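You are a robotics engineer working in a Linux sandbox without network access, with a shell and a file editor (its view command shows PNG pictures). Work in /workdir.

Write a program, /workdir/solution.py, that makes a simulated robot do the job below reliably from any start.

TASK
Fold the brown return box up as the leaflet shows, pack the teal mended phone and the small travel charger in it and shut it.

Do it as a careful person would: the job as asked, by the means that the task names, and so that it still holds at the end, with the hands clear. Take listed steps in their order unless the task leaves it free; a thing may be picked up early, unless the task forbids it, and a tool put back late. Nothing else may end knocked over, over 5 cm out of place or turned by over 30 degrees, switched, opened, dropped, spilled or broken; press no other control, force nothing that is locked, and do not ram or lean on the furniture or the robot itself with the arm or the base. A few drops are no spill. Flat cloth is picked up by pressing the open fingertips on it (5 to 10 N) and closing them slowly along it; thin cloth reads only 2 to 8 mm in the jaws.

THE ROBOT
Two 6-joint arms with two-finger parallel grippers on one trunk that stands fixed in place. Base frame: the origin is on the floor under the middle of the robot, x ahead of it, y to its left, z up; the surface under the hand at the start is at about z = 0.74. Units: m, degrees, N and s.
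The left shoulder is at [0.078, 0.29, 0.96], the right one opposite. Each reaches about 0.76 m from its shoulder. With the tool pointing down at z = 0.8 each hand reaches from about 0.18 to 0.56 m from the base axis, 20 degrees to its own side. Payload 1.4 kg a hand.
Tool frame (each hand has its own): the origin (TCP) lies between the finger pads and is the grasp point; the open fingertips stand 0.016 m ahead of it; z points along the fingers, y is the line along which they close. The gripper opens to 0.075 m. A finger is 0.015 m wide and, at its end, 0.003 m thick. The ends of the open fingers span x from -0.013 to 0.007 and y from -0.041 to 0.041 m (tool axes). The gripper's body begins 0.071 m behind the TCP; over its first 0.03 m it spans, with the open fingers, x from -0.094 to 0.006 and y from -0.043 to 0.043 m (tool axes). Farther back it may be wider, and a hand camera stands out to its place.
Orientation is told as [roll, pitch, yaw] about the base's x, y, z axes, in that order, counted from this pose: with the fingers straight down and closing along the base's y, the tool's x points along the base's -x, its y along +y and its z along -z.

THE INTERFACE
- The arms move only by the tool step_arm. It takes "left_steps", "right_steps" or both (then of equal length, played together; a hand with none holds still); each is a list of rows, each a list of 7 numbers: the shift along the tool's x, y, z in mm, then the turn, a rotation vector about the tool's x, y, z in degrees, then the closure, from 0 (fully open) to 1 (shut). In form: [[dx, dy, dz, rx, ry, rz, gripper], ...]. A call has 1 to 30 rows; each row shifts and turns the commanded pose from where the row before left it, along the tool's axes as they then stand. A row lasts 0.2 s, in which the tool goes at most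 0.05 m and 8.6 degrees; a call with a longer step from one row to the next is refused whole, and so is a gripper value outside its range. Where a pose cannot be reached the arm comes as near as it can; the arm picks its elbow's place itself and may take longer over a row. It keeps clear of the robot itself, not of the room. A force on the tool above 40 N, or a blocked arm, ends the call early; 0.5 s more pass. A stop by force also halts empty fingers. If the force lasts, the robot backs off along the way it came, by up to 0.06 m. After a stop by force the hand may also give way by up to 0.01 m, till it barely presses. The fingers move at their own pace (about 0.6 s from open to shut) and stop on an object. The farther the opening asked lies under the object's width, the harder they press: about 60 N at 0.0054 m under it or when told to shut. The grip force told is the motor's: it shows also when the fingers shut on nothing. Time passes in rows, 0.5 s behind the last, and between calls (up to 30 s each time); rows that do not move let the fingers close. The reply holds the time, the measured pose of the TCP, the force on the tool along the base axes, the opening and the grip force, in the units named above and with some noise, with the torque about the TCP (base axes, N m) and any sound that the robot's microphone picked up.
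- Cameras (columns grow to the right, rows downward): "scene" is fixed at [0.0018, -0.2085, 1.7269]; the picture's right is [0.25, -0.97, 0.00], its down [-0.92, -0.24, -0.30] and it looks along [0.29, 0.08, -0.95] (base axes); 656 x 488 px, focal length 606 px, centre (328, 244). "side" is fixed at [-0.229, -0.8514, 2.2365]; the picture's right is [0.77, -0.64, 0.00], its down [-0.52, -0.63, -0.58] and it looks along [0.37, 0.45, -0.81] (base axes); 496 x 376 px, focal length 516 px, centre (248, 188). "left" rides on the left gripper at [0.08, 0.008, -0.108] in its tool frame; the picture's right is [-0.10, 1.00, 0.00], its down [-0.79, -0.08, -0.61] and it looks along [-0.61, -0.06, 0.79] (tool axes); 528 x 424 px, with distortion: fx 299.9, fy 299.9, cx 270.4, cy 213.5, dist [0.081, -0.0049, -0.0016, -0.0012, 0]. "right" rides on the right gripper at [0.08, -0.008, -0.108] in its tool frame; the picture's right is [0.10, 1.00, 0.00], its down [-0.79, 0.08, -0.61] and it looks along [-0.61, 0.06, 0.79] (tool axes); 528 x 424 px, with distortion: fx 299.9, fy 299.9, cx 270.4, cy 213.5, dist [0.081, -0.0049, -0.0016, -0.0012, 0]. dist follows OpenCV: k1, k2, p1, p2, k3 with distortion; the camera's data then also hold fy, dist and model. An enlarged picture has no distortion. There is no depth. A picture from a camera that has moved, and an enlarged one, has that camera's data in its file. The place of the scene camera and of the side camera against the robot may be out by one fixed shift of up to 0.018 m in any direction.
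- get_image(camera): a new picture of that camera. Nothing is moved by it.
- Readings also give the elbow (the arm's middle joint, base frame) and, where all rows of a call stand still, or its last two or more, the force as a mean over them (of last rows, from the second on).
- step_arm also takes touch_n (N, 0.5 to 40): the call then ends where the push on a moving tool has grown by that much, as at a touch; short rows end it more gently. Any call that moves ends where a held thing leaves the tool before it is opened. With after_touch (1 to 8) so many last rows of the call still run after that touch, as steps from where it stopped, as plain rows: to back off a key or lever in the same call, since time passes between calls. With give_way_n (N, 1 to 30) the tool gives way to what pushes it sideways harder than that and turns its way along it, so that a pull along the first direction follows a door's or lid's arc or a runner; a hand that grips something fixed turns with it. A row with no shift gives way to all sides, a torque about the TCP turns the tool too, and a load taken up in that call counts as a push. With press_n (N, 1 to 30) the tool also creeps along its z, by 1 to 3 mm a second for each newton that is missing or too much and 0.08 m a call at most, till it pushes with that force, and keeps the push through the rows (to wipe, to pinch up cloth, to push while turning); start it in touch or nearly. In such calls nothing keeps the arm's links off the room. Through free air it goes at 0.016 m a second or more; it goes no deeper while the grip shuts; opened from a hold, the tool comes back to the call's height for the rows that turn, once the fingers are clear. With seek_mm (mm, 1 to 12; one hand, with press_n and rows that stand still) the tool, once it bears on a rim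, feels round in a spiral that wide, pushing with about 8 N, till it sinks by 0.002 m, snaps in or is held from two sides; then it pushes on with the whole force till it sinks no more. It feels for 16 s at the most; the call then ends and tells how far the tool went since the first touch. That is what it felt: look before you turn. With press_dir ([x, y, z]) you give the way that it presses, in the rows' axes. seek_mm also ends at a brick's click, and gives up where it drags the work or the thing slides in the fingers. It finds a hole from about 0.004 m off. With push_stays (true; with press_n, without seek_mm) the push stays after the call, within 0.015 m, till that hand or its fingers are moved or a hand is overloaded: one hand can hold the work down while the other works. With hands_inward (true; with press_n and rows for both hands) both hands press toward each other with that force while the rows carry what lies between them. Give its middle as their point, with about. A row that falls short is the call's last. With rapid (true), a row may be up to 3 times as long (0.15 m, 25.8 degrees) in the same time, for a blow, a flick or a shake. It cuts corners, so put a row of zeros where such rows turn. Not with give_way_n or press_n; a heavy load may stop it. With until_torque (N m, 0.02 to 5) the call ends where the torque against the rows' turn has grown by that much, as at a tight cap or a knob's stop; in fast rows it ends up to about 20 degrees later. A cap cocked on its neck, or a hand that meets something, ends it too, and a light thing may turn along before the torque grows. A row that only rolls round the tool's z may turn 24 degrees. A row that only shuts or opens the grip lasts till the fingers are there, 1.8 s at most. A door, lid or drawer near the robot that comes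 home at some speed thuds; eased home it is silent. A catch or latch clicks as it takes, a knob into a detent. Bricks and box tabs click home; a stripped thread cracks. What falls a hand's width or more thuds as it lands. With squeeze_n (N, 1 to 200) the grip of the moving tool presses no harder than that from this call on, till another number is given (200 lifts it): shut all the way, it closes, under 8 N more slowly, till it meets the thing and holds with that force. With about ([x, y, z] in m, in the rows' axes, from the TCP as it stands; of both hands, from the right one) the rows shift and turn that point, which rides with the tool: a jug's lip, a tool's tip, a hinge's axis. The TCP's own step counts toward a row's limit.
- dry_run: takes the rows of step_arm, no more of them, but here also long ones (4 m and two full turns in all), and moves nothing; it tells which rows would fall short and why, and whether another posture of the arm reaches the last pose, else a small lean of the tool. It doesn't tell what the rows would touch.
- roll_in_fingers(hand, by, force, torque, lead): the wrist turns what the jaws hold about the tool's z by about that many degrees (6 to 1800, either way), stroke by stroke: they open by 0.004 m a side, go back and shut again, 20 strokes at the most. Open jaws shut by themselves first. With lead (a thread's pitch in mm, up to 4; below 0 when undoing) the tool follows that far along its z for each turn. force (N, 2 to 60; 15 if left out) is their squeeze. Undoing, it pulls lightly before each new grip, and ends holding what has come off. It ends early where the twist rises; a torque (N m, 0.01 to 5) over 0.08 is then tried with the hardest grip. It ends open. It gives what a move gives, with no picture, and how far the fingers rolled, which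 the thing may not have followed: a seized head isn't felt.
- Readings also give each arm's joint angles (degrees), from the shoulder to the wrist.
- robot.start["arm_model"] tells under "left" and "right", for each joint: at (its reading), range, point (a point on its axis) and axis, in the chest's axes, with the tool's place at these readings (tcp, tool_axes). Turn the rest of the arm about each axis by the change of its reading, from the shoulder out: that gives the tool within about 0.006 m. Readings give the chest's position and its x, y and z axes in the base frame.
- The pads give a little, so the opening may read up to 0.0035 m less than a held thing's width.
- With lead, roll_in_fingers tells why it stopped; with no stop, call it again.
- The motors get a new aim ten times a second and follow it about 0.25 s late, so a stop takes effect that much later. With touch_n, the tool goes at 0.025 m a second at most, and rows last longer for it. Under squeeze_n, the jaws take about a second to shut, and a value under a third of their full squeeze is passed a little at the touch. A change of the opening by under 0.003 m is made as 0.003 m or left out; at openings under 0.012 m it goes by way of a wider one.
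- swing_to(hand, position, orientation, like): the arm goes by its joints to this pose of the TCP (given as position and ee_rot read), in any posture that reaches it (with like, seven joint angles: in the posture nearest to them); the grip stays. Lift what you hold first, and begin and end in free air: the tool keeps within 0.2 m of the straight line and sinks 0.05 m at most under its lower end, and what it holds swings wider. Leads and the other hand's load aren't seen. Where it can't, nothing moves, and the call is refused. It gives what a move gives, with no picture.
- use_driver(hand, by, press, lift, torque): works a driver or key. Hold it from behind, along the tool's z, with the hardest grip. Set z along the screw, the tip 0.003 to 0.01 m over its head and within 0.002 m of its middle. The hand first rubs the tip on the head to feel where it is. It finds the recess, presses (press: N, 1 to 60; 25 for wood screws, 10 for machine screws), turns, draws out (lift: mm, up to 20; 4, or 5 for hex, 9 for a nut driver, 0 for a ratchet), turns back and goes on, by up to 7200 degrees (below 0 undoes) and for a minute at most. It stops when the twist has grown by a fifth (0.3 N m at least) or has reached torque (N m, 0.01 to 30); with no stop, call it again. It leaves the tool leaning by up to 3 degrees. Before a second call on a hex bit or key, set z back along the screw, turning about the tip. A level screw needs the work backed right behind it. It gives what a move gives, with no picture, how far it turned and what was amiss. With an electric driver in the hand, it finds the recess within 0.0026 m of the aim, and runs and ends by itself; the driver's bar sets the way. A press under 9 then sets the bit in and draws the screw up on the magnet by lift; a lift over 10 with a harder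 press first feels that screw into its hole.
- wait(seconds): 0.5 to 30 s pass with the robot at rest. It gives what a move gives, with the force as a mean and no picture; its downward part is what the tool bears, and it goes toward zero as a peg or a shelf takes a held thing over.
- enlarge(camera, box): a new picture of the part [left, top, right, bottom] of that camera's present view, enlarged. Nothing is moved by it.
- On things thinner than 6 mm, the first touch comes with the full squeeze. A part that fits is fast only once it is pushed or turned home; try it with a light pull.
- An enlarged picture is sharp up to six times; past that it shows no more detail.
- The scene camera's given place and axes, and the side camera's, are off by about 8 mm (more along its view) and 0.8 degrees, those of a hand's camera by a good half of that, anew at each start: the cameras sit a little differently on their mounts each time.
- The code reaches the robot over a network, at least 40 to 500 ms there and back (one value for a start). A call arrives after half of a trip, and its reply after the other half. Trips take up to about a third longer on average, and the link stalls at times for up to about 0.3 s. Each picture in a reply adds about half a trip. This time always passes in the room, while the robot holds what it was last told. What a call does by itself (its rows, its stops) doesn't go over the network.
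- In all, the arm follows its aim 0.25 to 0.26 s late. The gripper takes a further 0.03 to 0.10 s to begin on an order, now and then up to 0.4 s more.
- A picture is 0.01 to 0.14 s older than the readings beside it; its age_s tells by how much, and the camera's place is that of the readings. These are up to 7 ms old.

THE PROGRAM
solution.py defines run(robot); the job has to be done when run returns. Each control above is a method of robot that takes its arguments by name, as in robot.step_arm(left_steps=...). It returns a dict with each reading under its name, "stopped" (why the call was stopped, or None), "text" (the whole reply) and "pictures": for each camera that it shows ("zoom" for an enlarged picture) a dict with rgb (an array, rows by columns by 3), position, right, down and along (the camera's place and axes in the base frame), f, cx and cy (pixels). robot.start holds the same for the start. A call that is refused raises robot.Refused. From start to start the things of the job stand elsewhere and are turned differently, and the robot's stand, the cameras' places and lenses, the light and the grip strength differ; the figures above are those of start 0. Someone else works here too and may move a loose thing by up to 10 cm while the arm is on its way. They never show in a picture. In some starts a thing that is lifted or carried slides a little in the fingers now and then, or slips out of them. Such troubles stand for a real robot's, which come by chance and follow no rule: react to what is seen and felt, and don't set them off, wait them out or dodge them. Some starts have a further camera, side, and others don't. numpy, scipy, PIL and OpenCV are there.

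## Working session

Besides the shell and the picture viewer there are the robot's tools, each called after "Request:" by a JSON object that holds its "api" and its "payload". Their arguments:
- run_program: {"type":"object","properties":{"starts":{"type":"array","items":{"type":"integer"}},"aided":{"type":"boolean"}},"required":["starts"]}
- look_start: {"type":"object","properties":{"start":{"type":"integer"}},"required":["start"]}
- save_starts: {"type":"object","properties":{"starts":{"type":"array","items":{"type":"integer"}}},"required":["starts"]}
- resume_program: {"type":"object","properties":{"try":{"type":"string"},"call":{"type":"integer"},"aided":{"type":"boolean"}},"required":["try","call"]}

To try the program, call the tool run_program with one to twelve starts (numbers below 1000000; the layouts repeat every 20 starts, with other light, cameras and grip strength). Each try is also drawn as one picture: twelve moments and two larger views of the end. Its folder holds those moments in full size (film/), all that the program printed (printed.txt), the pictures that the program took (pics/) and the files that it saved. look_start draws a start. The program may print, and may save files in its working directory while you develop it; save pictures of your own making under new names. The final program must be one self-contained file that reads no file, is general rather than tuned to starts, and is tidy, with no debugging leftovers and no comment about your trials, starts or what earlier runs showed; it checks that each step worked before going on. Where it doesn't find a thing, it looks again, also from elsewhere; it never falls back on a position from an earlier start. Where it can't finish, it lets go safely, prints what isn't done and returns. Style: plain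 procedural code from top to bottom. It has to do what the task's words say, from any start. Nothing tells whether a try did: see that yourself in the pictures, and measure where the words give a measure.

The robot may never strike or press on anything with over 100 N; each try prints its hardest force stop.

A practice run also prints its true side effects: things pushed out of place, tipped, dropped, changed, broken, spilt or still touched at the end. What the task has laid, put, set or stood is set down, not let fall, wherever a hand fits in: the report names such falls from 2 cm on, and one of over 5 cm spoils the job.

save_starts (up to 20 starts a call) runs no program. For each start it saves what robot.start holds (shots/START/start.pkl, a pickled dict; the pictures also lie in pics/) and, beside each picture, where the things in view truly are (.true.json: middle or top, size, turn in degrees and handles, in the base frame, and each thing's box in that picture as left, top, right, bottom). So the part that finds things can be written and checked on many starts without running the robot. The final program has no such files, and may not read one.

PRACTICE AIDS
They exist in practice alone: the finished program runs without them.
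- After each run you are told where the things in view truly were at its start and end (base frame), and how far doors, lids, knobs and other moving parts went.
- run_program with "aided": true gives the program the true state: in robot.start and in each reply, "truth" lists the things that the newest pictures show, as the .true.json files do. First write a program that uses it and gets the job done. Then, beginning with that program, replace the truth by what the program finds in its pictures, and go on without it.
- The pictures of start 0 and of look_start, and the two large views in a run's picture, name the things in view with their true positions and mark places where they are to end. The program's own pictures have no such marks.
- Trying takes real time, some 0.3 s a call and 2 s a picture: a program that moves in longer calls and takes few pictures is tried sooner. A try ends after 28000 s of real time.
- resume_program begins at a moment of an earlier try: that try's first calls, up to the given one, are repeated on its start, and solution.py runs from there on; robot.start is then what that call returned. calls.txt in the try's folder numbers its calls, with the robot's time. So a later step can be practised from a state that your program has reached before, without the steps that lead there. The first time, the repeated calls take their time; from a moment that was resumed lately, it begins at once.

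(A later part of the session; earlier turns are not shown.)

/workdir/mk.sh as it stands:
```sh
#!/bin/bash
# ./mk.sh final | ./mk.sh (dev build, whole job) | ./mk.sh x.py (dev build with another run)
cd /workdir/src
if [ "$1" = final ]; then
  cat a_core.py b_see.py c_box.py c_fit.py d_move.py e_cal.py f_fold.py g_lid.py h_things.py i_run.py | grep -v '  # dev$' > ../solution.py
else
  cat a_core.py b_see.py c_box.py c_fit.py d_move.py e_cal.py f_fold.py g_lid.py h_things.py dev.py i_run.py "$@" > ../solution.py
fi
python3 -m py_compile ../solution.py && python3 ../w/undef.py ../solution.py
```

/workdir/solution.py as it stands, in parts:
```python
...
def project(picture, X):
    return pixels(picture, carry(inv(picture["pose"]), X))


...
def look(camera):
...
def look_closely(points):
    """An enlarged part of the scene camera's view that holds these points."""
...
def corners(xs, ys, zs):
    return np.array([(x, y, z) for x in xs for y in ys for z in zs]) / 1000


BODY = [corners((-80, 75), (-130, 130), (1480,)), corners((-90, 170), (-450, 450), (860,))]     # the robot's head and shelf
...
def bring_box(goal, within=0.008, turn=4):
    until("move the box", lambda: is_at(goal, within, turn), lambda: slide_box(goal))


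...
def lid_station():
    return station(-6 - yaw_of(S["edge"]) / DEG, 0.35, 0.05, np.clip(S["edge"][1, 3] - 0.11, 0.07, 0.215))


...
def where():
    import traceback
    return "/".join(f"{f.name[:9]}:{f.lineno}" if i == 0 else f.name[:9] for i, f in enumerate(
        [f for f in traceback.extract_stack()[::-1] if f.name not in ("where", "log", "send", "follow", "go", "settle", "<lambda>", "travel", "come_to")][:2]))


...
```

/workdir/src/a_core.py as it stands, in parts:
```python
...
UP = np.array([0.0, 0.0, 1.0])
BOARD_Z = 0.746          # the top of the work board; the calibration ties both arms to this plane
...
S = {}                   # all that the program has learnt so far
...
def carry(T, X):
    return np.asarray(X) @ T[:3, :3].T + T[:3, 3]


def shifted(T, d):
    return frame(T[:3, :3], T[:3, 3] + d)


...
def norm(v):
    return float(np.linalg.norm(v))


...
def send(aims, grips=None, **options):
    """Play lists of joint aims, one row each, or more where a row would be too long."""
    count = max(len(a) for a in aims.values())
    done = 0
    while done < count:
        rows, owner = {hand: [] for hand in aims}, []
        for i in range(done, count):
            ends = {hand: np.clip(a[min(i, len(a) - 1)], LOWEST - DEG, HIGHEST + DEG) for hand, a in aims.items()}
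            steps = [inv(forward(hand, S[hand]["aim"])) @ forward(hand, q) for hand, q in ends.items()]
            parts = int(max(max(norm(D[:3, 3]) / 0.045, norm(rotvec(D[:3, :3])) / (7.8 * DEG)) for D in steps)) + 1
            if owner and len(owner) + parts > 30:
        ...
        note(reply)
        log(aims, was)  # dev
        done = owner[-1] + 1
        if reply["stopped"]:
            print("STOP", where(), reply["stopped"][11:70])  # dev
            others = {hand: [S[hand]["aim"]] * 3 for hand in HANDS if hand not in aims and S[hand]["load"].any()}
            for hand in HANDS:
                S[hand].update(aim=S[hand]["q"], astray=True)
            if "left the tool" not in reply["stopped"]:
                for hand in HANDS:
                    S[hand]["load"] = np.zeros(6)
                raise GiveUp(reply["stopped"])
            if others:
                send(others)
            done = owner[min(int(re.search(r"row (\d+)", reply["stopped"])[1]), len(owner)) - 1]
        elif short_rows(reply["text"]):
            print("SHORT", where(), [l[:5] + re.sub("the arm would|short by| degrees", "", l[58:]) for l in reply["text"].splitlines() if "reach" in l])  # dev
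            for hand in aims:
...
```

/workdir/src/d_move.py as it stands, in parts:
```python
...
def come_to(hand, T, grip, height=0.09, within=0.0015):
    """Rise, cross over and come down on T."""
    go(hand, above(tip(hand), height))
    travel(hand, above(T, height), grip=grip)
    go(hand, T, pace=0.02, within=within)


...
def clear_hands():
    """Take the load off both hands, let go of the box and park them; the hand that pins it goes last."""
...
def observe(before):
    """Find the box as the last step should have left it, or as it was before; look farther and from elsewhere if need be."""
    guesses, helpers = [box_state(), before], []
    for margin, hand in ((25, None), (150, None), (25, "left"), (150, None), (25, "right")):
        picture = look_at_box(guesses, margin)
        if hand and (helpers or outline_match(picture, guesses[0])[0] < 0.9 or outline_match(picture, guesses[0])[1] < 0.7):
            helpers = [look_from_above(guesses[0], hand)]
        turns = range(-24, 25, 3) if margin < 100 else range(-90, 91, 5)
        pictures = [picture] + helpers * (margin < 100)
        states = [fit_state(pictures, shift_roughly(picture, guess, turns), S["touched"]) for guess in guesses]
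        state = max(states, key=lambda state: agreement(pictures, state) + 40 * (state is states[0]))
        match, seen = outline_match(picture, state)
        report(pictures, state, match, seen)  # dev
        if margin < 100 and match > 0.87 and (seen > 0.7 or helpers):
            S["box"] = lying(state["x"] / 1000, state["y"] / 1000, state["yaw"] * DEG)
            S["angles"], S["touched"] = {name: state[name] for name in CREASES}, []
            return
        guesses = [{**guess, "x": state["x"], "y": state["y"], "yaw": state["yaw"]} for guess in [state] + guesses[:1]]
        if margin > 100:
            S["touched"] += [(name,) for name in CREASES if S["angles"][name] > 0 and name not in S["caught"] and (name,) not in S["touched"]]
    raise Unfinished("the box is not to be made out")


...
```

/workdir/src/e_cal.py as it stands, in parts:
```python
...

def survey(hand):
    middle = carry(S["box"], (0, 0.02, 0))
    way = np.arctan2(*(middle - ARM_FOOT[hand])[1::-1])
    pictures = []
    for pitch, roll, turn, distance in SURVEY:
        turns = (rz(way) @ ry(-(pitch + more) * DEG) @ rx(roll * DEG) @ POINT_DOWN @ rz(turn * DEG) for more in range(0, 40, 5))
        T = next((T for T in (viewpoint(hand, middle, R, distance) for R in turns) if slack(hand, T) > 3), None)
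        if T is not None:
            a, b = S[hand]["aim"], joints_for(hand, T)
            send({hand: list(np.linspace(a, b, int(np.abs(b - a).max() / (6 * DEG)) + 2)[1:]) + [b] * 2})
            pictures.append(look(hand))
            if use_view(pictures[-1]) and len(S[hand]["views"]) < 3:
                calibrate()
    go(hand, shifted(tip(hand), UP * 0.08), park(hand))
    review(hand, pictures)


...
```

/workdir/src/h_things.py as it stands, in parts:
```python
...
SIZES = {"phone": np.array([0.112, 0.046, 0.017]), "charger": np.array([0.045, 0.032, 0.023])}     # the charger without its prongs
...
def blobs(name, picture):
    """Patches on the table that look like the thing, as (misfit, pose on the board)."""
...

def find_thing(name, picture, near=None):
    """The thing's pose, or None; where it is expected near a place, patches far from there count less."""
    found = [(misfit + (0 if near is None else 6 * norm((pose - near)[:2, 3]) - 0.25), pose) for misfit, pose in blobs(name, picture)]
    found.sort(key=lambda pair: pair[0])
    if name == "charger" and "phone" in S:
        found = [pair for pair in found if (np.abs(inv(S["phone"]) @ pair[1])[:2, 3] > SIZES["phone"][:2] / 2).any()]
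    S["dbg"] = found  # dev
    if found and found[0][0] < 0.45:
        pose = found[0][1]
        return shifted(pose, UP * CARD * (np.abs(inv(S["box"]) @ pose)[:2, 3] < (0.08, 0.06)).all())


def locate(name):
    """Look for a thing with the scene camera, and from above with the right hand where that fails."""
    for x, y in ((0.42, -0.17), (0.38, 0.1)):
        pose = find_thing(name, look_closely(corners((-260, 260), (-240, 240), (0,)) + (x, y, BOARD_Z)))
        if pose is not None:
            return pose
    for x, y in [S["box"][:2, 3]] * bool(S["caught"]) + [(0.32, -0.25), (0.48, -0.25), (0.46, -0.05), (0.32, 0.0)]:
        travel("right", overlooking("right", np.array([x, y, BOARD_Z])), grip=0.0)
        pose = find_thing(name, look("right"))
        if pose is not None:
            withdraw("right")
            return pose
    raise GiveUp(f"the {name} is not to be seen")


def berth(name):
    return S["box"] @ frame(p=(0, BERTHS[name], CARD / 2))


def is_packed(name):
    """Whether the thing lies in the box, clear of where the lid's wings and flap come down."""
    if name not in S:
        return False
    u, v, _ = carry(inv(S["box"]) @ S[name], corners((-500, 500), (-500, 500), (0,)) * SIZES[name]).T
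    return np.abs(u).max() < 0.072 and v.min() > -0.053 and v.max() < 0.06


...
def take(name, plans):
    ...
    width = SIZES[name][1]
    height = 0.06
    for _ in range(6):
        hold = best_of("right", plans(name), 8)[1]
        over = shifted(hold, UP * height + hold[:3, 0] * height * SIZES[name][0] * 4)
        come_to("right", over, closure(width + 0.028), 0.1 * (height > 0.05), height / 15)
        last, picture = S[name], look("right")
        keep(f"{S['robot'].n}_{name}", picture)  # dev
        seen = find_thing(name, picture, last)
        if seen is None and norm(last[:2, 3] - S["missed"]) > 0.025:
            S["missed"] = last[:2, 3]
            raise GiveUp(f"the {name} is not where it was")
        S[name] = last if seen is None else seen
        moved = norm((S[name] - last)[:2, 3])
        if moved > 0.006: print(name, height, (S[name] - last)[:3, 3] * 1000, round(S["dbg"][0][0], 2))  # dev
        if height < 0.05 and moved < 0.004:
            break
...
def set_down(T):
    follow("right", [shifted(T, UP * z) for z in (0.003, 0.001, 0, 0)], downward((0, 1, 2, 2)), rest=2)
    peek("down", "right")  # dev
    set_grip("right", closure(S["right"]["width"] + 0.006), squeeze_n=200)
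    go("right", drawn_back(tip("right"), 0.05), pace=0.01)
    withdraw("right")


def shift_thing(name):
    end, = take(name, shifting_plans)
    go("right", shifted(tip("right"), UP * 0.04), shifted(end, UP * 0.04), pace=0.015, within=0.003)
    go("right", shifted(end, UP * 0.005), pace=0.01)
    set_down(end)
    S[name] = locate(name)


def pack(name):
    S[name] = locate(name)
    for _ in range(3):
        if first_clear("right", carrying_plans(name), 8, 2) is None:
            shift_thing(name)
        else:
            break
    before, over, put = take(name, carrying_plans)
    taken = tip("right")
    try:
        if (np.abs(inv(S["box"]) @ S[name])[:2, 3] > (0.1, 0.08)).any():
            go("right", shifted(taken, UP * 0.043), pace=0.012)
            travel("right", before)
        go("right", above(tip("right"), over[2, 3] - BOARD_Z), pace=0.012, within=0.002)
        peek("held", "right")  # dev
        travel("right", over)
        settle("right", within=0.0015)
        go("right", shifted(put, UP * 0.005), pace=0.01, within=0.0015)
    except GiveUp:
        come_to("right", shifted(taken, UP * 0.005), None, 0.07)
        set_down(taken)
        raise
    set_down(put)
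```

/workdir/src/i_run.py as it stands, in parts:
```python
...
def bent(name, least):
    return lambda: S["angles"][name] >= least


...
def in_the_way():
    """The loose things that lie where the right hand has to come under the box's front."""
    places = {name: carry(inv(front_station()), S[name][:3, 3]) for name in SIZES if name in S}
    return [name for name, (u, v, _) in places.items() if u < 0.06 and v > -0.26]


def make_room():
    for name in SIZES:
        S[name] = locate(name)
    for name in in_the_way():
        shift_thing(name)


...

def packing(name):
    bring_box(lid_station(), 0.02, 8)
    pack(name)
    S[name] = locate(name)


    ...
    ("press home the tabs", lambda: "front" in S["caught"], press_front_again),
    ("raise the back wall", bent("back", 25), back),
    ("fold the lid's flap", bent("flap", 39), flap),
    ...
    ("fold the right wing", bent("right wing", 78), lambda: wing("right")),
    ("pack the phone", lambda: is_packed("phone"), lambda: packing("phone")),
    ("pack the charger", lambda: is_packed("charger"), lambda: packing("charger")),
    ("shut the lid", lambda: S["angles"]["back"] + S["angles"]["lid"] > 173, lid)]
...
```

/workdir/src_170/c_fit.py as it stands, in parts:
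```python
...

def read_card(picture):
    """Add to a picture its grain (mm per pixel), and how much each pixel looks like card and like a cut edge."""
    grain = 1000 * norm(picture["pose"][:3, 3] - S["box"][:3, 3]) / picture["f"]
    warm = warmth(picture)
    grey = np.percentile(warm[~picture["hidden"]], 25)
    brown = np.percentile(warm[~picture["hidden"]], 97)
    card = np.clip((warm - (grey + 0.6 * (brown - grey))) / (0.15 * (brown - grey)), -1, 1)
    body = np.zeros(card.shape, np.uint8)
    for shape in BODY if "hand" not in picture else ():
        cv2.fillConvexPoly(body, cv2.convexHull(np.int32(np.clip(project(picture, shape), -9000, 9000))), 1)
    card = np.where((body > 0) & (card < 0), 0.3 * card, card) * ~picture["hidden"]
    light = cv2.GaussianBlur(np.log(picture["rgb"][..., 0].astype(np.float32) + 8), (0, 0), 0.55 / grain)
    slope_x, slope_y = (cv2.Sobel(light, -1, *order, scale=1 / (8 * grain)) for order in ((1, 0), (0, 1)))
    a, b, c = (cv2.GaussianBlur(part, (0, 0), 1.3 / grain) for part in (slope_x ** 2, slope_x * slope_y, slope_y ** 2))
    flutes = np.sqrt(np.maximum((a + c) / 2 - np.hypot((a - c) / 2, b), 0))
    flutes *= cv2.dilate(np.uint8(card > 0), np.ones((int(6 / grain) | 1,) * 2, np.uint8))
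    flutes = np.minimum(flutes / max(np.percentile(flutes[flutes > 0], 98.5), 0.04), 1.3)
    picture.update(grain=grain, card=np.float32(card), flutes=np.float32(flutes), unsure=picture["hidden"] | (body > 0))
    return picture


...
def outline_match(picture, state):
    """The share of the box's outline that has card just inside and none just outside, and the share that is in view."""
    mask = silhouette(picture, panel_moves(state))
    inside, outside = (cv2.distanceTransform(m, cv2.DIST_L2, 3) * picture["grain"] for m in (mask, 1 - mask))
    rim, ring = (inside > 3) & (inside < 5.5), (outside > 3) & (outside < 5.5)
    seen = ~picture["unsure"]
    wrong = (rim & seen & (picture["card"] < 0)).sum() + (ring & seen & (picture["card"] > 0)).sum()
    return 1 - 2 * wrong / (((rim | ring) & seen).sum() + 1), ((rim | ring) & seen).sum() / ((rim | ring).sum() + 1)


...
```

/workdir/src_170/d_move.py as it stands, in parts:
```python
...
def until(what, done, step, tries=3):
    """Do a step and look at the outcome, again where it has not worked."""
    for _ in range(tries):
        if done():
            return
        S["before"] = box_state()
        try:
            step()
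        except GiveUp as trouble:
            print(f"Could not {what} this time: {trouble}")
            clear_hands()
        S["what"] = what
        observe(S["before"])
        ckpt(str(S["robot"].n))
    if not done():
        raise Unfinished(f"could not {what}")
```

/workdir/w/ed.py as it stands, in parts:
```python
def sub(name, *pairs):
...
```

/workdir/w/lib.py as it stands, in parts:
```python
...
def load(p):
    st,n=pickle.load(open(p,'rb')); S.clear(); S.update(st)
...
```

```bash
cd /workdir && cat > w/e1.py <<'EOF'
from ed import *
sub("a_core.py",
 ('''            if "left the tool" not in reply["stopped"]:
''', '''            if "left the tool" not in reply["stopped"] or any(S[hand]["grip"] == 1 and f"({hand}" in reply["stopped"] for hand in aims):
'''),
 ('''    """Play lists of joint aims, one row each, or more where a row would be too long."""''',
  '''    """Play lists of joint aims, one row each, or more where a row would be too long.
    Any stop ends the try, except where card slides out from between fingers that are not shut."""'''))
sub("c_fit.py",
 ('''    body = np.zeros(card.shape, np.uint8)
    for shape in BODY if "hand" not in picture else ():
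        cv2.fillConvexPoly(body, cv2.convexHull(np.int32(np.clip(project(picture, shape), -9000, 9000))), 1)
    card = np.where((body > 0) & (card < 0), 0.3 * card, card) * ~picture["hidden"]
''', '''    body = covered_by(picture, [] if "hand" in picture else BODY)
    card = np.where(body & (card < 0), 0.3 * card, card) * ~picture["hidden"]
'''),
 ('''unsure=picture["hidden"] | (body > 0))''', '''unsure=picture["hidden"] | body)'''),
 ('''def read_card(picture):''', '''def covered_by(picture, shapes):
    mask = np.zeros(picture["rgb"].shape[:2], np.uint8)
    for shape in shapes:
        cv2.fillConvexPoly(mask, cv2.convexHull(np.int32(np.clip(project(picture, shape), -9000, 9000))), 1)
    return mask > 0


def read_card(picture):'''),
 ('''    """The share of the box's outline that has card just inside and none just outside, and the share that is in view."""
''', '''    """The share of the box's outline that has card just inside and none just outside, and the share that is in view.
    The floor, which shows past the board's near edge, may be as brown as the card."""
    floor = covered_by(picture, [carry(S["edge"], corners((-400, 1000 * S["near"] - 400), (-700, 300), (0,)))])
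'''),
 ('''(outside > 3) & (outside < 5.5)
''', '''(outside > 3) & (outside < 5.5) & ~floor
'''))
sub("h_things.py",
 ('''def find_thing(name, picture, near=None):''', '''def find_thing(name, pictures, near=None):'''),
 ('''    found = [(misfit + (0 if near is None else 6 * norm((pose - near)[:2, 3]) - 0.25), pose) for misfit, pose in blobs(name, picture)]
''', '''    found = [(misfit + (0 if near is None else 6 * norm((pose - near)[:2, 3]) - 0.25), pose)
             for picture in pictures for misfit, pose in blobs(name, picture)]
'''),
 ('''def locate(name):''', '''def locate(name, near):'''),
 ('''    for x, y in ((0.42, -0.17), (0.38, 0.1)):
        pose = find_thing(name, look_closely(corners((-260, 260), (-240, 240), (0,)) + (x, y, BOARD_Z)))
''', '''    pictures = [look_closely(corners((-260, 260), (-240, 240), (0,)) + (x, y, BOARD_Z)) for x, y in ((0.42, -0.17), (0.38, 0.1))]
    for hint in (near, None):
        pose = find_thing(name, pictures, hint)
'''),
 ('find_thing(name, look("right"))', 'find_thing(name, [look("right")])'),
 ('find_thing(name, picture, last)', 'find_thing(name, [picture], last)'),
 ('''def berth(name):''', '''def locate_things():
    for name in SIZES:
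        S[name] = locate(name, S.get(name))


def berth(name):'''),
 ('''    set_down(end)
    S[name] = locate(name)
''', '''    set_down(end)
    S[name] = locate(name, end)
'''),
 ('''def pack(name):
    S[name] = locate(name)
''', '''def pack(name):
'''),
 ('''    except GiveUp:
        come_to("right", shifted(taken, UP * 0.005), None, 0.07)
        set_down(taken)
        raise
    set_down(put)
''', '''    except GiveUp as trouble:
        if "left the tool" not in str(trouble):
            come_to("right", shifted(taken, UP * 0.005), None, 0.07)
            set_down(taken)
        raise
    set_down(put)
    S[name] = locate(name, put)
'''),
 ('''    if name not in S:
        return False
''', ''))
sub("i_run.py",
 ('''    for name in SIZES:
        S[name] = locate(name)
    for name in in_the_way():''', '''    locate_things()
    for name in in_the_way():'''),
 ('''def packing(name):
    bring_box(lid_station(), 0.02, 8)
    pack(name)
    S[name] = locate(name)
''', '''def unpacked():
    return [name for name in SIZES if not is_packed(name)]


def pack_next():
    bring_box(lid_station(), 0.02, 8)
    locate_things()
    if unpacked():
        pack(unpacked()[0])
        locate_things()
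'''),
 ('lambda: packing("phone")', 'pack_next'),
 ('lambda: is_packed("charger"), lambda: packing("charger")', 'lambda: not unpacked(), pack_next'),
 ('bent("back", 25)', 'lambda: S["angles"]["back"] + min(S["angles"]["lid"] / 2, 10) > 29'))
sub("d_move.py",
 ('''        if margin < 100 and match > 0.87 and (seen > 0.7 or helpers):''', '''        if margin < 100 and match > (0.8 if hand == "right" else 0.87) and (seen > 0.7 or helpers):'''))
sub("e_cal.py",
 ('''            survey(hand)
''', '''            try:
                survey(hand)
            except GiveUp:
                S[hand]["views"] = []
                clear_hands()
'''))
EOF
PYTHONPATH=w python3 w/e1.py && ./mk.sh final && ./mk.sh && cat > w/t83.py <<'EOF'
import sys,pickle,glob,re
sys.path.insert(0,'/workdir')
from solution import *
for d in sorted(glob.glob('/workdir/runs/171_*')):
    st,_=pickle.load(open(d+'/ck_cal.pkl','rb'))
    out=[]
    for f in sorted(glob.glob(d+'/p_0[0-9][0-9][0-9]_0_*.pkl')):
        p,t,s=pickle.load(open(f,'rb')); S.update(st); S.update(s); read_card(p)
        out.append(outline_match(p,s['state']))
    print(d[-2:], np.int32(np.array(out).min(0)*100))
EOF
python3 w/t83.py
```

```text
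unused: []
twice: set() lines 2249 longest 149
twice: set() lines 2538 longest 239
42 [97 93]
52 [97 99]
53 [95 99]
54 [99 99]
55 [98 99]
56 [97 99]
57 [97 99]
58 [98 99]
59 [98 99]
60 [97 93]
61 [98 99]
64 [99 99]
```

Request:
{"api": "run_program", "payload": {"starts": [62,63,65,66,67,68,69,70,71,73,75,79], "aided": true}}

```text
start 62: the program ran to its end; ended at 1487 s after 948 calls; force stops 0; side effects: none; picture: runs/172_start62/film.png
truly, at the start (base frame, m): brown return box middle [0.51, 0.247, 0.747], turned 135.0 degrees; teal mended phone middle [0.472, -0.142, 0.754], turned -161.0 degrees; brown return box inside top [0.509, 0.246, 0.749], turned 135.0 degrees; small travel charger middle [0.411, -0.047, 0.757], turned -152.0 degrees; brown return box right side middle [0.439, 0.319, 0.747], turned to 0.0 degrees (shut 90.0, open 0.0); brown return box right back ear middle [0.382, 0.262, 0.747], turned to 0.0 degrees (shut 90.0, open 0.0); brown return box right front ear middle [0.498, 0.377, 0.747], turned to -0.0 degrees (shut 90.0, open 0.0); brown return box right lid wing middle [0.332, 0.199, 0.747], turned to 0.0 degrees (shut 90.0, open 0.0)
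truly, at the end (base frame, m): brown return box middle [0.351, 0.132, 0.747], turned -6.0 degrees; teal mended phone middle [0.353, 0.155, 0.757], turned 174.0 degrees; brown return box inside top [0.351, 0.134, 0.749], turned -6.0 degrees; small travel charger middle [0.339, 0.109, 0.76], turned 174.0 degrees; brown return box left back ear middle [0.298, 0.197, 0.767], turned to 89.9 degrees (shut 90.0, open 0.0); brown return box back wall middle [0.358, 0.195, 0.767], turned to 87.0 degrees (shut 90.0, open 0.0); brown return box left lid wing middle [0.276, 0.146, 0.77], turned to 94.0 degrees (shut 90.0, open 0.0); brown return box left side middle [0.27, 0.141, 0.767], turned to 89.7 degrees (shut 90.0, open 0.0); brown return box lid middle [0.352, 0.139, 0.784], turned to 95.2 degrees (shut 90.0, open 0.0); brown return box right back ear middle [0.416, 0.184, 0.767], turned to 90.0 degrees (shut 90.0, open 0.0); brown return box left front ear middle [0.288, 0.081, 0.767], turned to 89.5 degrees (shut 90.0, open 0.0); brown return box right lid wing middle [0.429, 0.129, 0.77], turned to 87.2 degrees (shut 90.0, open 0.0); brown return box wall top middle [0.345, 0.074, 0.787], turned to 79.5 degrees (shut 90.0, open 0.0); brown return box right side middle [0.432, 0.124, 0.767], turned to 89.7 degrees (shut 90.0, open 0.0); brown return box lid flap middle [0.346, 0.083, 0.767], turned to 84.2 degrees (shut 90.0, open 0.0)
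truly, parts that move: brown return box right side turns from 90 (shut) to 0 (open) degrees: 0 at the start, -1.6 to 136.6 on the way, 89.7 at the end; brown return box right back ear turns from 90 (shut) to 0 (open) degrees: 0 at the start, -4.6 to 168.3 on the way, 90 at the end; brown return box right front ear turns from 90 (shut) to 0 (open) degrees: -0 at the start, -4.7 to 149.4 on the way, 89.5 at the end; brown return box right lid wing turns from 90 (shut) to 0 (open) degrees: 0 at the start, 0 to 162.9 on the way, 87.2 at the end; brown return box back wall turns from 90 (shut) to 0 (open) degrees: -0 at the start, -0.7 to 90.8 on the way, 87 at the end; brown return box lid turns from 90 (shut) to 0 (open) degrees: 0 at the start, -0.7 to 95.2 on the way, 95.2 at the end; brown return box front wall turns from 90 (shut) to 0 (open) degrees: -0 at the start, -1 to 91.6 on the way, 89.3 at the end; brown return box left back ear turns from 90 (shut) to 0 (open) degrees: 0 at the start, 0 to 169.1 on the way, 89.9 at the end
cal [(7, 6), (6, 8)] edge 0.341 0 0.296
67 thebox 507,248,135
89 board' 421,269,89
136 firsts 423,282,91 Lside 70(68)
f 2.8 r 58 f 4.9 c -2 204 second 425,278,89 ERR [-0.2 -1.7  0. ] Rside 78(80)
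226 thebox 380,171,0
335 theear 381,174,0 LfrE 81(83) LbkE 92(93) RfrE 82 RbkE 92(92)
f 4.6 f 4.6 p 0 >> 439 click, click p 7 453 frontw 382,192,1
474 thebox 345,91,0
514 backwa m86/100 344,86,-0 ERR [ 0.7 -5.9 -0.1] bk 24(39!) lid 24(10!) LbkE 84(92!) RbkE 82(92!)
515 backwa m88/100 344,86,-0 ERR [ 1.2 -5.9 -0.1] bk 24(39!) lid 24(10!) LbkE 84(92!) RbkE 81(92!)
522 backwa 344,91,0 bk 32(39!) lid 18(10!)
f 3.5 [ the other arm] r 50 f 0.7 c 0 586 lid'sf 344,91,-0 ERR [ 0.9 -2.   0.2] flap 124(62!)
606 thebox 487,174,90 ERR [ 2.1 -0.2  0.7] flap 124(62!)
f 4.9 r 50 f 8.4 c -2 686 leftwi 490,181,93 flap 124(62!) Lwing 94(96)
f 2.1 r 58 f 1.4 c 1 754 rightw 492,178,91 bk 42(36) lid 0(8!) flap 124(62!) Rwing 89(87)
778 thebox 349,125,-6 lid 0(8!) flap 124(62!)
828 thepho 349,124,-6 ERR [ 0.4 -1.6 -0. ] lid 0(8!) flap 124(62!)
878 thecha 348,124,-6 lid 0(8!) flap 124(62!)
z -1 948 thelid 349,133,-6 bk 86(87) lid 92(95) flap 86(84)
The box is folded, packed and shut.

start 63: the program ran to its end; ended at 2141 s after 1445 calls; force stops 0; side effects: none; picture: runs/172_start63/film.png
truly, at the start (base frame, m): brown return box middle [0.36, 0.168, 0.747], turned -36.0 degrees; teal mended phone middle [0.382, -0.218, 0.754], turned -21.0 degrees; brown return box inside top [0.361, 0.169, 0.749], turned -36.0 degrees; small travel charger middle [0.431, -0.121, 0.757], turned 101.0 degrees; brown return box front wall middle [0.313, 0.102, 0.747], turned to -0.0 degrees (shut 90.0, open 0.0); brown return box wall top middle [0.299, 0.083, 0.747], turned to 0.0 degrees (shut 90.0, open 0.0); brown return box inner wall middle [0.286, 0.065, 0.747], turned to 0.0 degrees (shut 90.0, open 0.0); brown return box left front ear middle [0.23, 0.16,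 0.747], turned to 0.0 degrees (shut 90.0, open 0.0); brown return box right front ear middle [0.394, 0.042, 0.747], turned to -0.0 degrees (shut 90.0, open 0.0); brown return box left side middle [0.278, 0.227, 0.747], turned to 0.0 degrees (shut 90.0, open 0.0); brown return box right side middle [0.442, 0.109, 0.747], turned to -0.0 degrees (shut 90.0, open 0.0); brown return box back wall middle [0.407, 0.234, 0.747], turned to 0.0 degrees (shut 90.0, open 0.0); brown return box left back ear middle [0.325, 0.292, 0.747], turned to 0.0 degrees (shut 90.0, open 0.0); brown return box right back ear middle [0.489, 0.174, 0.747], turned to 0.0 degrees (shut 90.0, open 0.0); brown return box lid middle [0.452, 0.295, 0.747], turned to -0.0 degrees (shut 90.0, open 0.0); brown return box left lid wing middle [0.379, 0.35, 0.747], turned to 0.0 degrees (shut 90.0, open 0.0)
truly, at the end (base frame, m): brown return box middle [0.348, 0.106, 0.747], turned -8.0 degrees; teal mended phone middle [0.347, 0.113, 0.757], turned -5.0 degrees; brown return box inside top [0.348, 0.108, 0.749], turned -8.0 degrees; small travel charger middle [0.354, 0.073, 0.76], turned -5.0 degrees; brown return box left lid wing middle [0.285, 0.208, 0.816], turned to 93.4 degrees (shut 90.0, open 0.0); brown return box lid flap middle [0.361, 0.205, 0.876], turned to 64.4 degrees (shut 90.0, open 0.0); brown return box lid middle [0.362, 0.212, 0.812], turned to 70.4 degrees (shut 90.0, open 0.0); brown return box left back ear middle [0.296, 0.17, 0.767], turned to 93.9 degrees (shut 90.0, open 0.0); brown return box back wall middle [0.359, 0.186, 0.752], turned to 12.7 degrees (shut 90.0, open 0.0); brown return box right lid wing middle [0.436, 0.187, 0.817], turned to 93.5 degrees (shut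 90.0, open 0.0); brown return box left side middle [0.266, 0.117, 0.767], turned to 88.8 degrees (shut 90.0, open 0.0); brown return box right back ear middle [0.415, 0.155, 0.767], turned to 92.4 degrees (shut 90.0, open 0.0)
truly, parts that move: brown return box front wall turns from 90 (shut) to 0 (open) degrees: -0 at the start, -1.5 to 91.7 on the way, 89.4 at the end; brown return box wall top turns from 90 (shut) to 0 (open) degrees: 0 at the start, -0.2 to 97.9 on the way, 76.4 at the end; brown return box inner wall turns from 90 (shut) to 0 (open) degrees: 0 at the start, 0 to 109.4 on the way, 102.3 at the end; brown return box left front ear turns from 90 (shut) to 0 (open) degrees: 0 at the start, -3.1 to 153 on the way, 89.5 at the end; brown return box right front ear turns from 90 (shut) to 0 (open) degrees: -0 at the start, -3.9 to 150 on the way, 89.5 at the end; brown return box left side turns from 90 (shut) to 0 (open) degrees: 0 at the start, -1.3 to 135.8 on the way, 88.8 at the end; brown return box right side turns from 90 (shut) to 0 (open) degrees: -0 at the start, -0 to 136.4 on the way, 88.4 at the end; brown return box back wall turns from 90 (shut) to 0 (open) degrees: 0 at the start, -1.1 to 54.9 on the way, 12.7 at the end
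cal [(7, 4), (7, 10)] edge 0.242 0 0.2
42 thebox 362,170,-36
60 board' 365,169,-88
104 firsts 368,176,-89 Rside 73
f 2.1 r 58 f 3.5 c -6 163 second 380,167,-87 Lside 78(79)
187 thebox 386,169,0
295 theear 386,172,0 LfrE 84(85) LbkE 94(94) RfrE 81 RbkE 92(93)
f 3.2 f 3.2 >> 381 click, click p 3 395 frontw 387,182,0
415 thebox 345,68,0
460 backwa 344,64,1 bk 18(22) lid 36(31)
505 backwa 344,66,0
547 backwa 345,70,-1 bk 23(28)
f 5.6 r 58 f 0.7 c 1 613 lid'sf m86/100 344,76,-2 lid 40(24!) flap 0(65!)
614 lid'sf m84/100 344,75,-2 lid 40(24!) flap 0(65!)
621 lid'sf m84/100 344,75,-1 lid 40(24!) flap 16(65!)
622 lid'sf m88/100 344,75,-2 lid 40(24!) flap 12(65!)
629 lid'sf m94/100 343,76,-2 bk 0(25!) lid 54(24!) flap 37(65!)
STOP press_on:343/crease_fl row 23 (right hand): the arm was blocked (hand on something
STOP press_on:345/crease_fl row 8 (right hand): the arm was blocked (hand on something 
Could not fold the lid's flap this time: stopped in row 8 (right hand): the arm was blocked (hand on something outside); the commanded pose is now the measured one
671 lid'sf m92/100 352,-33,4 ERR [-1.7  4.6  0.3] TILT 7 lid 50(25!) flap 37(58!)
692 thebox 343,62,0 bk 0(24!) lid 54(26!) flap 38(58!)
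r 58 f 0.0 c 0 735 lid'sf 343,72,-0 bk 0(24!) lid 50(25!) flap 61(62)
757 thebox 476,113,90 bk 0(24!) lid 50(25!)
f 0.0 [ the other arm] r 50 f 0.0 c 0 803 leftwi 579,98,84 bk 18 lid 30
824 thebox 483,114,90
f 5.6 [ the other arm] r 50 f 3.5 c 1 899 leftwi 487,120,92 Lwing 91
f 4.9 r 58 f 1.4 c 1 971 rightw 490,116,90 Rwing 93(94)
995 thebox 347,109,-6
1048 thepho 347,108,-6
1097 thecha 347,108,-6
z -1 1166 thelid 348,107,-6 bk 54(14!) lid 24(70!) Lwing 102(93!)
z 0 1236 thelid 348,106,-7 bk 48(13!) lid 30(70!) Lwing 101(93!)
z -1 1306 thelid 348,106,-7 bk 48(13!) lid 30(70!) Lwing 101(93!)
z 0 1375 thelid 349,106,-7 bk 48(13!) lid 30(70!) Lwing 101(93!)
z 0 1445 thelid 349,107,-8 bk 48(13!) lid 30(70!) Lwing 101(93!)
Stopped: could not shut the lid. Not done: shut the lid.

start 65: the program ran to its end; ended at 1539 s after 950 calls; force stops 1, the hardest at 40 N; side effects: none; picture: runs/172_start65/film.png
truly, at the start (base frame, m): brown return box middle [0.481, 0.249, 0.747], turned 134.0 degrees; teal mended phone middle [0.525, -0.035, 0.754], turned 40.0 degrees; brown return box inside top [0.479, 0.248, 0.749], turned 134.0 degrees; small travel charger middle [0.305, -0.094, 0.757], turned -83.0 degrees; brown return box right back ear middle [0.352, 0.265, 0.747], turned to 0.0 degrees (shut 90.0, open 0.0); brown return box right side middle [0.41, 0.321, 0.747], turned to 0.0 degrees (shut 90.0, open 0.0); brown return box right lid wing middle [0.303, 0.202, 0.747], turned to 0.0 degrees (shut 90.0, open 0.0); brown return box back wall middle [0.422, 0.192, 0.747], turned to -0.0 degrees (shut 90.0, open 0.0); brown return box lid flap middle [0.317, 0.089, 0.747], turned to 0.0 degrees (shut 90.0, open 0.0); brown return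 box lid middle [0.368, 0.139, 0.747], turned to 0.0 degrees (shut 90.0, open 0.0); brown return box right front ear middle [0.469, 0.379, 0.747], turned to -0.0 degrees (shut 90.0, open 0.0); brown return box left lid wing middle [0.43, 0.072, 0.747], turned to 0.0 degrees (shut 90.0, open 0.0); brown return box front wall middle [0.539, 0.306, 0.747], turned to -0.0 degrees (shut 90.0, open 0.0); brown return box wall top middle [0.555, 0.322, 0.747], turned to 0.0 degrees (shut 90.0, open 0.0); brown return box left back ear middle [0.494, 0.121, 0.747], turned to 0.0 degrees (shut 90.0, open 0.0); brown return box inner wall middle [0.571, 0.338, 0.747], turned to 0.0 degrees (shut 90.0, open 0.0)
truly, at the end (base frame, m): brown return box middle [0.366, 0.138, 0.747], turned -7.0 degrees; teal mended phone middle [0.364, 0.16, 0.757], turned -6.0 degrees; brown return box inside top [0.366, 0.139, 0.749], turned -7.0 degrees; small travel charger middle [0.351, 0.113, 0.76], turned 174.0 degrees; brown return box left back ear middle [0.314, 0.203, 0.767], turned to 89.7 degrees (shut 90.0, open 0.0); brown return box back wall middle [0.373, 0.2, 0.767], turned to 87.0 degrees (shut 90.0, open 0.0); brown return box left lid wing middle [0.291, 0.152, 0.77], turned to 93.2 degrees (shut 90.0, open 0.0); brown return box left side middle [0.285, 0.147, 0.767], turned to 89.7 degrees (shut 90.0, open 0.0); brown return box lid middle [0.367, 0.145, 0.784], turned to 95.2 degrees (shut 90.0, open 0.0); brown return box right back ear middle [0.432, 0.188, 0.767], turned to 90.0 degrees (shut 90.0, open 0.0); brown return box left front ear middle [0.302, 0.087, 0.767], turned to 89.5 degrees (shut 90.0, open 0.0); brown return box right lid wing middle [0.443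, 0.134, 0.77], turned to 91.4 degrees (shut 90.0, open 0.0); brown return box wall top middle [0.359, 0.08, 0.787], turned to 80.6 degrees (shut 90.0, open 0.0); brown return box lid flap middle [0.36, 0.088, 0.767], turned to 84.0 degrees (shut 90.0, open 0.0); brown return box inner wall middle [0.359, 0.083, 0.768], turned to 98.5 degrees (shut 90.0, open 0.0); brown return box right side middle [0.447, 0.128, 0.767], turned to 89.7 degrees (shut 90.0, open 0.0)
truly, parts that move: brown return box right back ear turns from 90 (shut) to 0 (open) degrees: 0 at the start, -7.4 to 168.3 on the way, 90 at the end; brown return box right side turns from 90 (shut) to 0 (open) degrees: 0 at the start, -1.2 to 137.9 on the way, 89.7 at the end; brown return box right lid wing turns from 90 (shut) to 0 (open) degrees: 0 at the start, 0 to 171.4 on the way, 91.4 at the end; brown return box back wall turns from 90 (shut) to 0 (open) degrees: -0 at the start, -0.5 to 90.9 on the way, 87 at the end; brown return box lid flap turns from 90 (shut) to 0 (open) degrees: 0 at the start, 0 to 116.2 on the way, 84 at the end; brown return box lid turns from 90 (shut) to 0 (open) degrees: 0 at the start, -0.3 to 95.2 on the way, 95.2 at the end; brown return box right front ear turns from 90 (shut) to 0 (open) degrees: -0 at the start, -7.4 to 150.9 on the way, 89.5 at the end; brown return box left lid wing turns from 90 (shut) to 0 (open) degrees: 0 at the start, 0 to 172 on the way, 93.2 at the end
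cal [(7, 6), (7, 7)] edge 0.347 3 0.251
71 thebox 473,255,135
93 board' 422,276,91
137 firsts 423,284,93 Lside 72(72)
f 2.8 r 58 f 4.9 c 0 206 second 424,283,91 ERR [-0.  -2.  -0.8] Rside 77(81)
229 thebox 392,171,3 ERR [-2.   0.9 -0.4]
STOP track:358/fold_ear row 3 (left hand): the force on the tool passed its limit a
Could not fold in the ears this time: stopped in row 3 (left hand): the force on the tool passed its limit at 40 N (the readings are from after the stop); the commanded pose is now the measured one
277 theear 385,169,6 ERR [-2.2  0.3 -0.1] LbkE 92(93)
363 theear 386,171,6 LfrE 84(86) RfrE 82 RbkE 92(93)
f 4.6 f 4.6 >> 451 click, click p 4 465 frontw 385,178,6
485 thebox 359,88,2 ERR [-1.9  0.2 -0.9]
530 backwa 356,85,2 ERR [-2.  -0.6 -0. ] bk 42(38)
f 3.5 r 58 f 0.7 c 2 598 lid'sf 356,88,2 flap 118(64!)
620 thebox 484,181,90 flap 118(64!)
f 3.5 r 50 f 2.8 c -2 691 leftwi 488,188,93 flap 118(64!) Lwing 92(95)
f 4.9 r 58 f 0.0 c 2 761 rightw 491,185,91 flap 118(64!) Rwing 95(93)
784 thebox 360,129,-6 flap 118(64!)
835 thepho 360,129,-6 flap 118(64!)
882 thecha 360,129,-6 flap 118(64!)
z -3 950 thelid 359,142,-6 bk 88(87) lid 92(95) flap 86(84)
The box is folded, packed and shut.

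start 66: the program ran to its end; ended at 1203 s after 868 calls; force stops 0; side effects: none; picture: runs/172_start66/film.png
truly, at the start (base frame, m): brown return box middle [0.405, 0.143, 0.747], turned -92.0 degrees; teal mended phone middle [0.484, -0.181, 0.754], turned -107.0 degrees; brown return box inside top [0.407, 0.143, 0.749], turned -92.0 degrees; small travel charger middle [0.29, -0.237, 0.757], turned 96.0 degrees; brown return box wall top middle [0.301, 0.147, 0.747], turned to 0.0 degrees (shut 90.0, open 0.0); brown return box inner wall middle [0.278, 0.148, 0.747], turned to 0.0 degrees (shut 90.0, open 0.0); brown return box front wall middle [0.324, 0.146, 0.747], turned to -0.0 degrees (shut 90.0, open 0.0); brown return box right front ear middle [0.318, 0.046, 0.747], turned to -0.0 degrees (shut 90.0, open 0.0); brown return box left front ear middle [0.327, 0.247, 0.747], turned to -0.0 degrees (shut 90.0, open 0.0); brown return box right side middle [0.401, 0.042, 0.747], turned to 0.0 degrees (shut 90.0, open 0.0); brown return box left side middle [0.409, 0.244, 0.747], turned to -0.0 degrees (shut 90.0, open 0.0); brown return box back wall middle [0.486, 0.14, 0.747], turned to 0.0 degrees (shut 90.0, open 0.0); brown return box right back ear middle [0.481, 0.039, 0.747], turned to 0.0 degrees (shut 90.0, open 0.0); brown return box left back ear middle [0.489, 0.241, 0.747], turned to 0.0 degrees (shut 90.0, open 0.0); brown return box lid middle [0.562, 0.137, 0.747], turned to 0.0 degrees (shut 90.0, open 0.0); brown return box right lid wing middle [0.561, 0.046, 0.747], turned to 0.0 degrees (shut 90.0, open 0.0)
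truly, at the end (base frame, m): brown return box middle [0.342, 0.122, 0.747], turned -7.0 degrees; teal mended phone middle [0.348, 0.145, 0.757], turned 174.0 degrees; brown return box inside top [0.342, 0.124, 0.749], turned -7.0 degrees; small travel charger middle [0.346, 0.096, 0.76], turned -6.0 degrees; brown return box left back ear middle [0.29, 0.187, 0.767], turned to 89.6 degrees (shut 90.0, open 0.0); brown return box back wall middle [0.349, 0.185, 0.767], turned to 86.9 degrees (shut 90.0, open 0.0); brown return box left lid wing middle [0.266, 0.137, 0.77], turned to 87.3 degrees (shut 90.0, open 0.0); brown return box left side middle [0.261, 0.132, 0.767], turned to 89.7 degrees (shut 90.0, open 0.0); brown return box lid middle [0.343, 0.129, 0.785], turned to 94.9 degrees (shut 90.0, open 0.0); brown return box left front ear middle [0.278, 0.071, 0.767], turned to 89.5 degrees (shut 90.0, open 0.0); brown return box right lid wing middle [0.418, 0.118, 0.77], turned to 96.8 degrees (shut 90.0, open 0.0)
truly, parts that move: brown return box wall top turns from 90 (shut) to 0 (open) degrees: 0 at the start, -0.2 to 98.6 on the way, 79.5 at the end; brown return box inner wall turns from 90 (shut) to 0 (open) degrees: 0 at the start, 0 to 108.9 on the way, 99.3 at the end; brown return box front wall turns from 90 (shut) to 0 (open) degrees: -0 at the start, -1.2 to 91.7 on the way, 89.3 at the end; brown return box right front ear turns from 90 (shut) to 0 (open) degrees: -0 at the start, -3.3 to 147.5 on the way, 89.5 at the end; brown return box left front ear turns from 90 (shut) to 0 (open) degrees: -0 at the start, -3.4 to 151.3 on the way, 89.5 at the end; brown return box right side turns from 90 (shut) to 0 (open) degrees: 0 at the start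, 0 to 136.2 on the way, 89.7 at the end; brown return box left side turns from 90 (shut) to 0 (open) degrees: -0 at the start, -1.3 to 136 on the way, 89.7 at the end; brown return box back wall turns from 90 (shut) to 0 (open) degrees: 0 at the start, -1.1 to 90.9 on the way, 86.9 at the end
cal [(7, 8), (7, 6)] edge 0.215 3 0.217
42 thebox 413,145,-92
87 firsts 416,152,-93 Rside 70
f 2.1 r 58 f 3.5 c -5 149 second 427,144,-91 Lside 79(79)
173 thebox 391,143,2
274 theear 392,146,3 LfrE 80(83) LbkE 91(91) RfrE 76 RbkE 91(91)
f 3.2 f 3.2 >> 364 click, click p 6 STOP press_tab:1779/lock_fron row 4 (left hand): the held thing left the tool; the comman
379 frontw 393,151,3
399 thebox 353,38,3
440 backwa 353,36,3 bk 46(41)
f 2.8 r 58 f 1.4 c 1 506 lid'sf 353,37,3 flap 62(62)
529 thebox 485,88,90
f 4.9 [ the other arm] r 50 f 2.8 c 0 603 leftwi 489,94,92 Lwing 85
f 4.2 r 58 f 3.5 c 2 678 rightw 493,91,90 Rwing 100(98)
702 thebox 353,113,-6
752 thepho 352,113,-6
798 thecha 352,113,-6
z 0 868 thelid 349,125,-6 bk 88(87) lid 92(95) flap 86
The box is folded, packed and shut.

start 67: the program ran to its end; ended at 1474 s after 910 calls; force stops 0; side effects: none; picture: runs/172_start67/film.png
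truly, at the start (base frame, m): brown return box middle [0.507, 0.18, 0.747], turned 7.0 degrees; teal mended phone middle [0.541, -0.162, 0.754], turned 64.0 degrees; brown return box inside top [0.507, 0.182, 0.749], turned 7.0 degrees; small travel charger middle [0.411, -0.083, 0.757], turned 56.0 degrees; brown return box lid flap middle [0.479, 0.407, 0.747], turned to -0.0 degrees (shut 90.0, open 0.0); brown return box left lid wing middle [0.397, 0.327, 0.747], turned to 0.0 degrees (shut 90.0, open 0.0); brown return box lid middle [0.488, 0.336, 0.747], turned to -0.0 degrees (shut 90.0, open 0.0); brown return box left back ear middle [0.397, 0.247, 0.747], turned to 0.0 degrees (shut 90.0, open 0.0); brown return box right lid wing middle [0.578, 0.35, 0.747], turned to 0.0 degrees (shut 90.0, open 0.0); brown return box back wall middle [0.497, 0.261, 0.747], turned to 0.0 degrees (shut 90.0, open 0.0)
truly, at the end (base frame, m): brown return box middle [0.414, 0.128, 0.747], turned -7.0 degrees; teal mended phone middle [0.42, 0.152, 0.757], turned -8.0 degrees; brown return box inside top [0.414, 0.13, 0.749], turned -7.0 degrees; small travel charger middle [0.42, 0.102, 0.76], turned -6.0 degrees; brown return box left back ear middle [0.362, 0.193, 0.767], turned to 89.9 degrees (shut 90.0, open 0.0); brown return box left lid wing middle [0.338, 0.143, 0.77], turned to 89.8 degrees (shut 90.0, open 0.0); brown return box back wall middle [0.421, 0.19, 0.767], turned to 87.0 degrees (shut 90.0, open 0.0); brown return box left side middle [0.333, 0.138, 0.767], turned to 89.7 degrees (shut 90.0, open 0.0); brown return box lid middle [0.415, 0.135, 0.784], turned to 95.1 degrees (shut 90.0, open 0.0); brown return box right back ear middle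 [0.479, 0.179, 0.766], turned to 90.3 degrees (shut 90.0, open 0.0)
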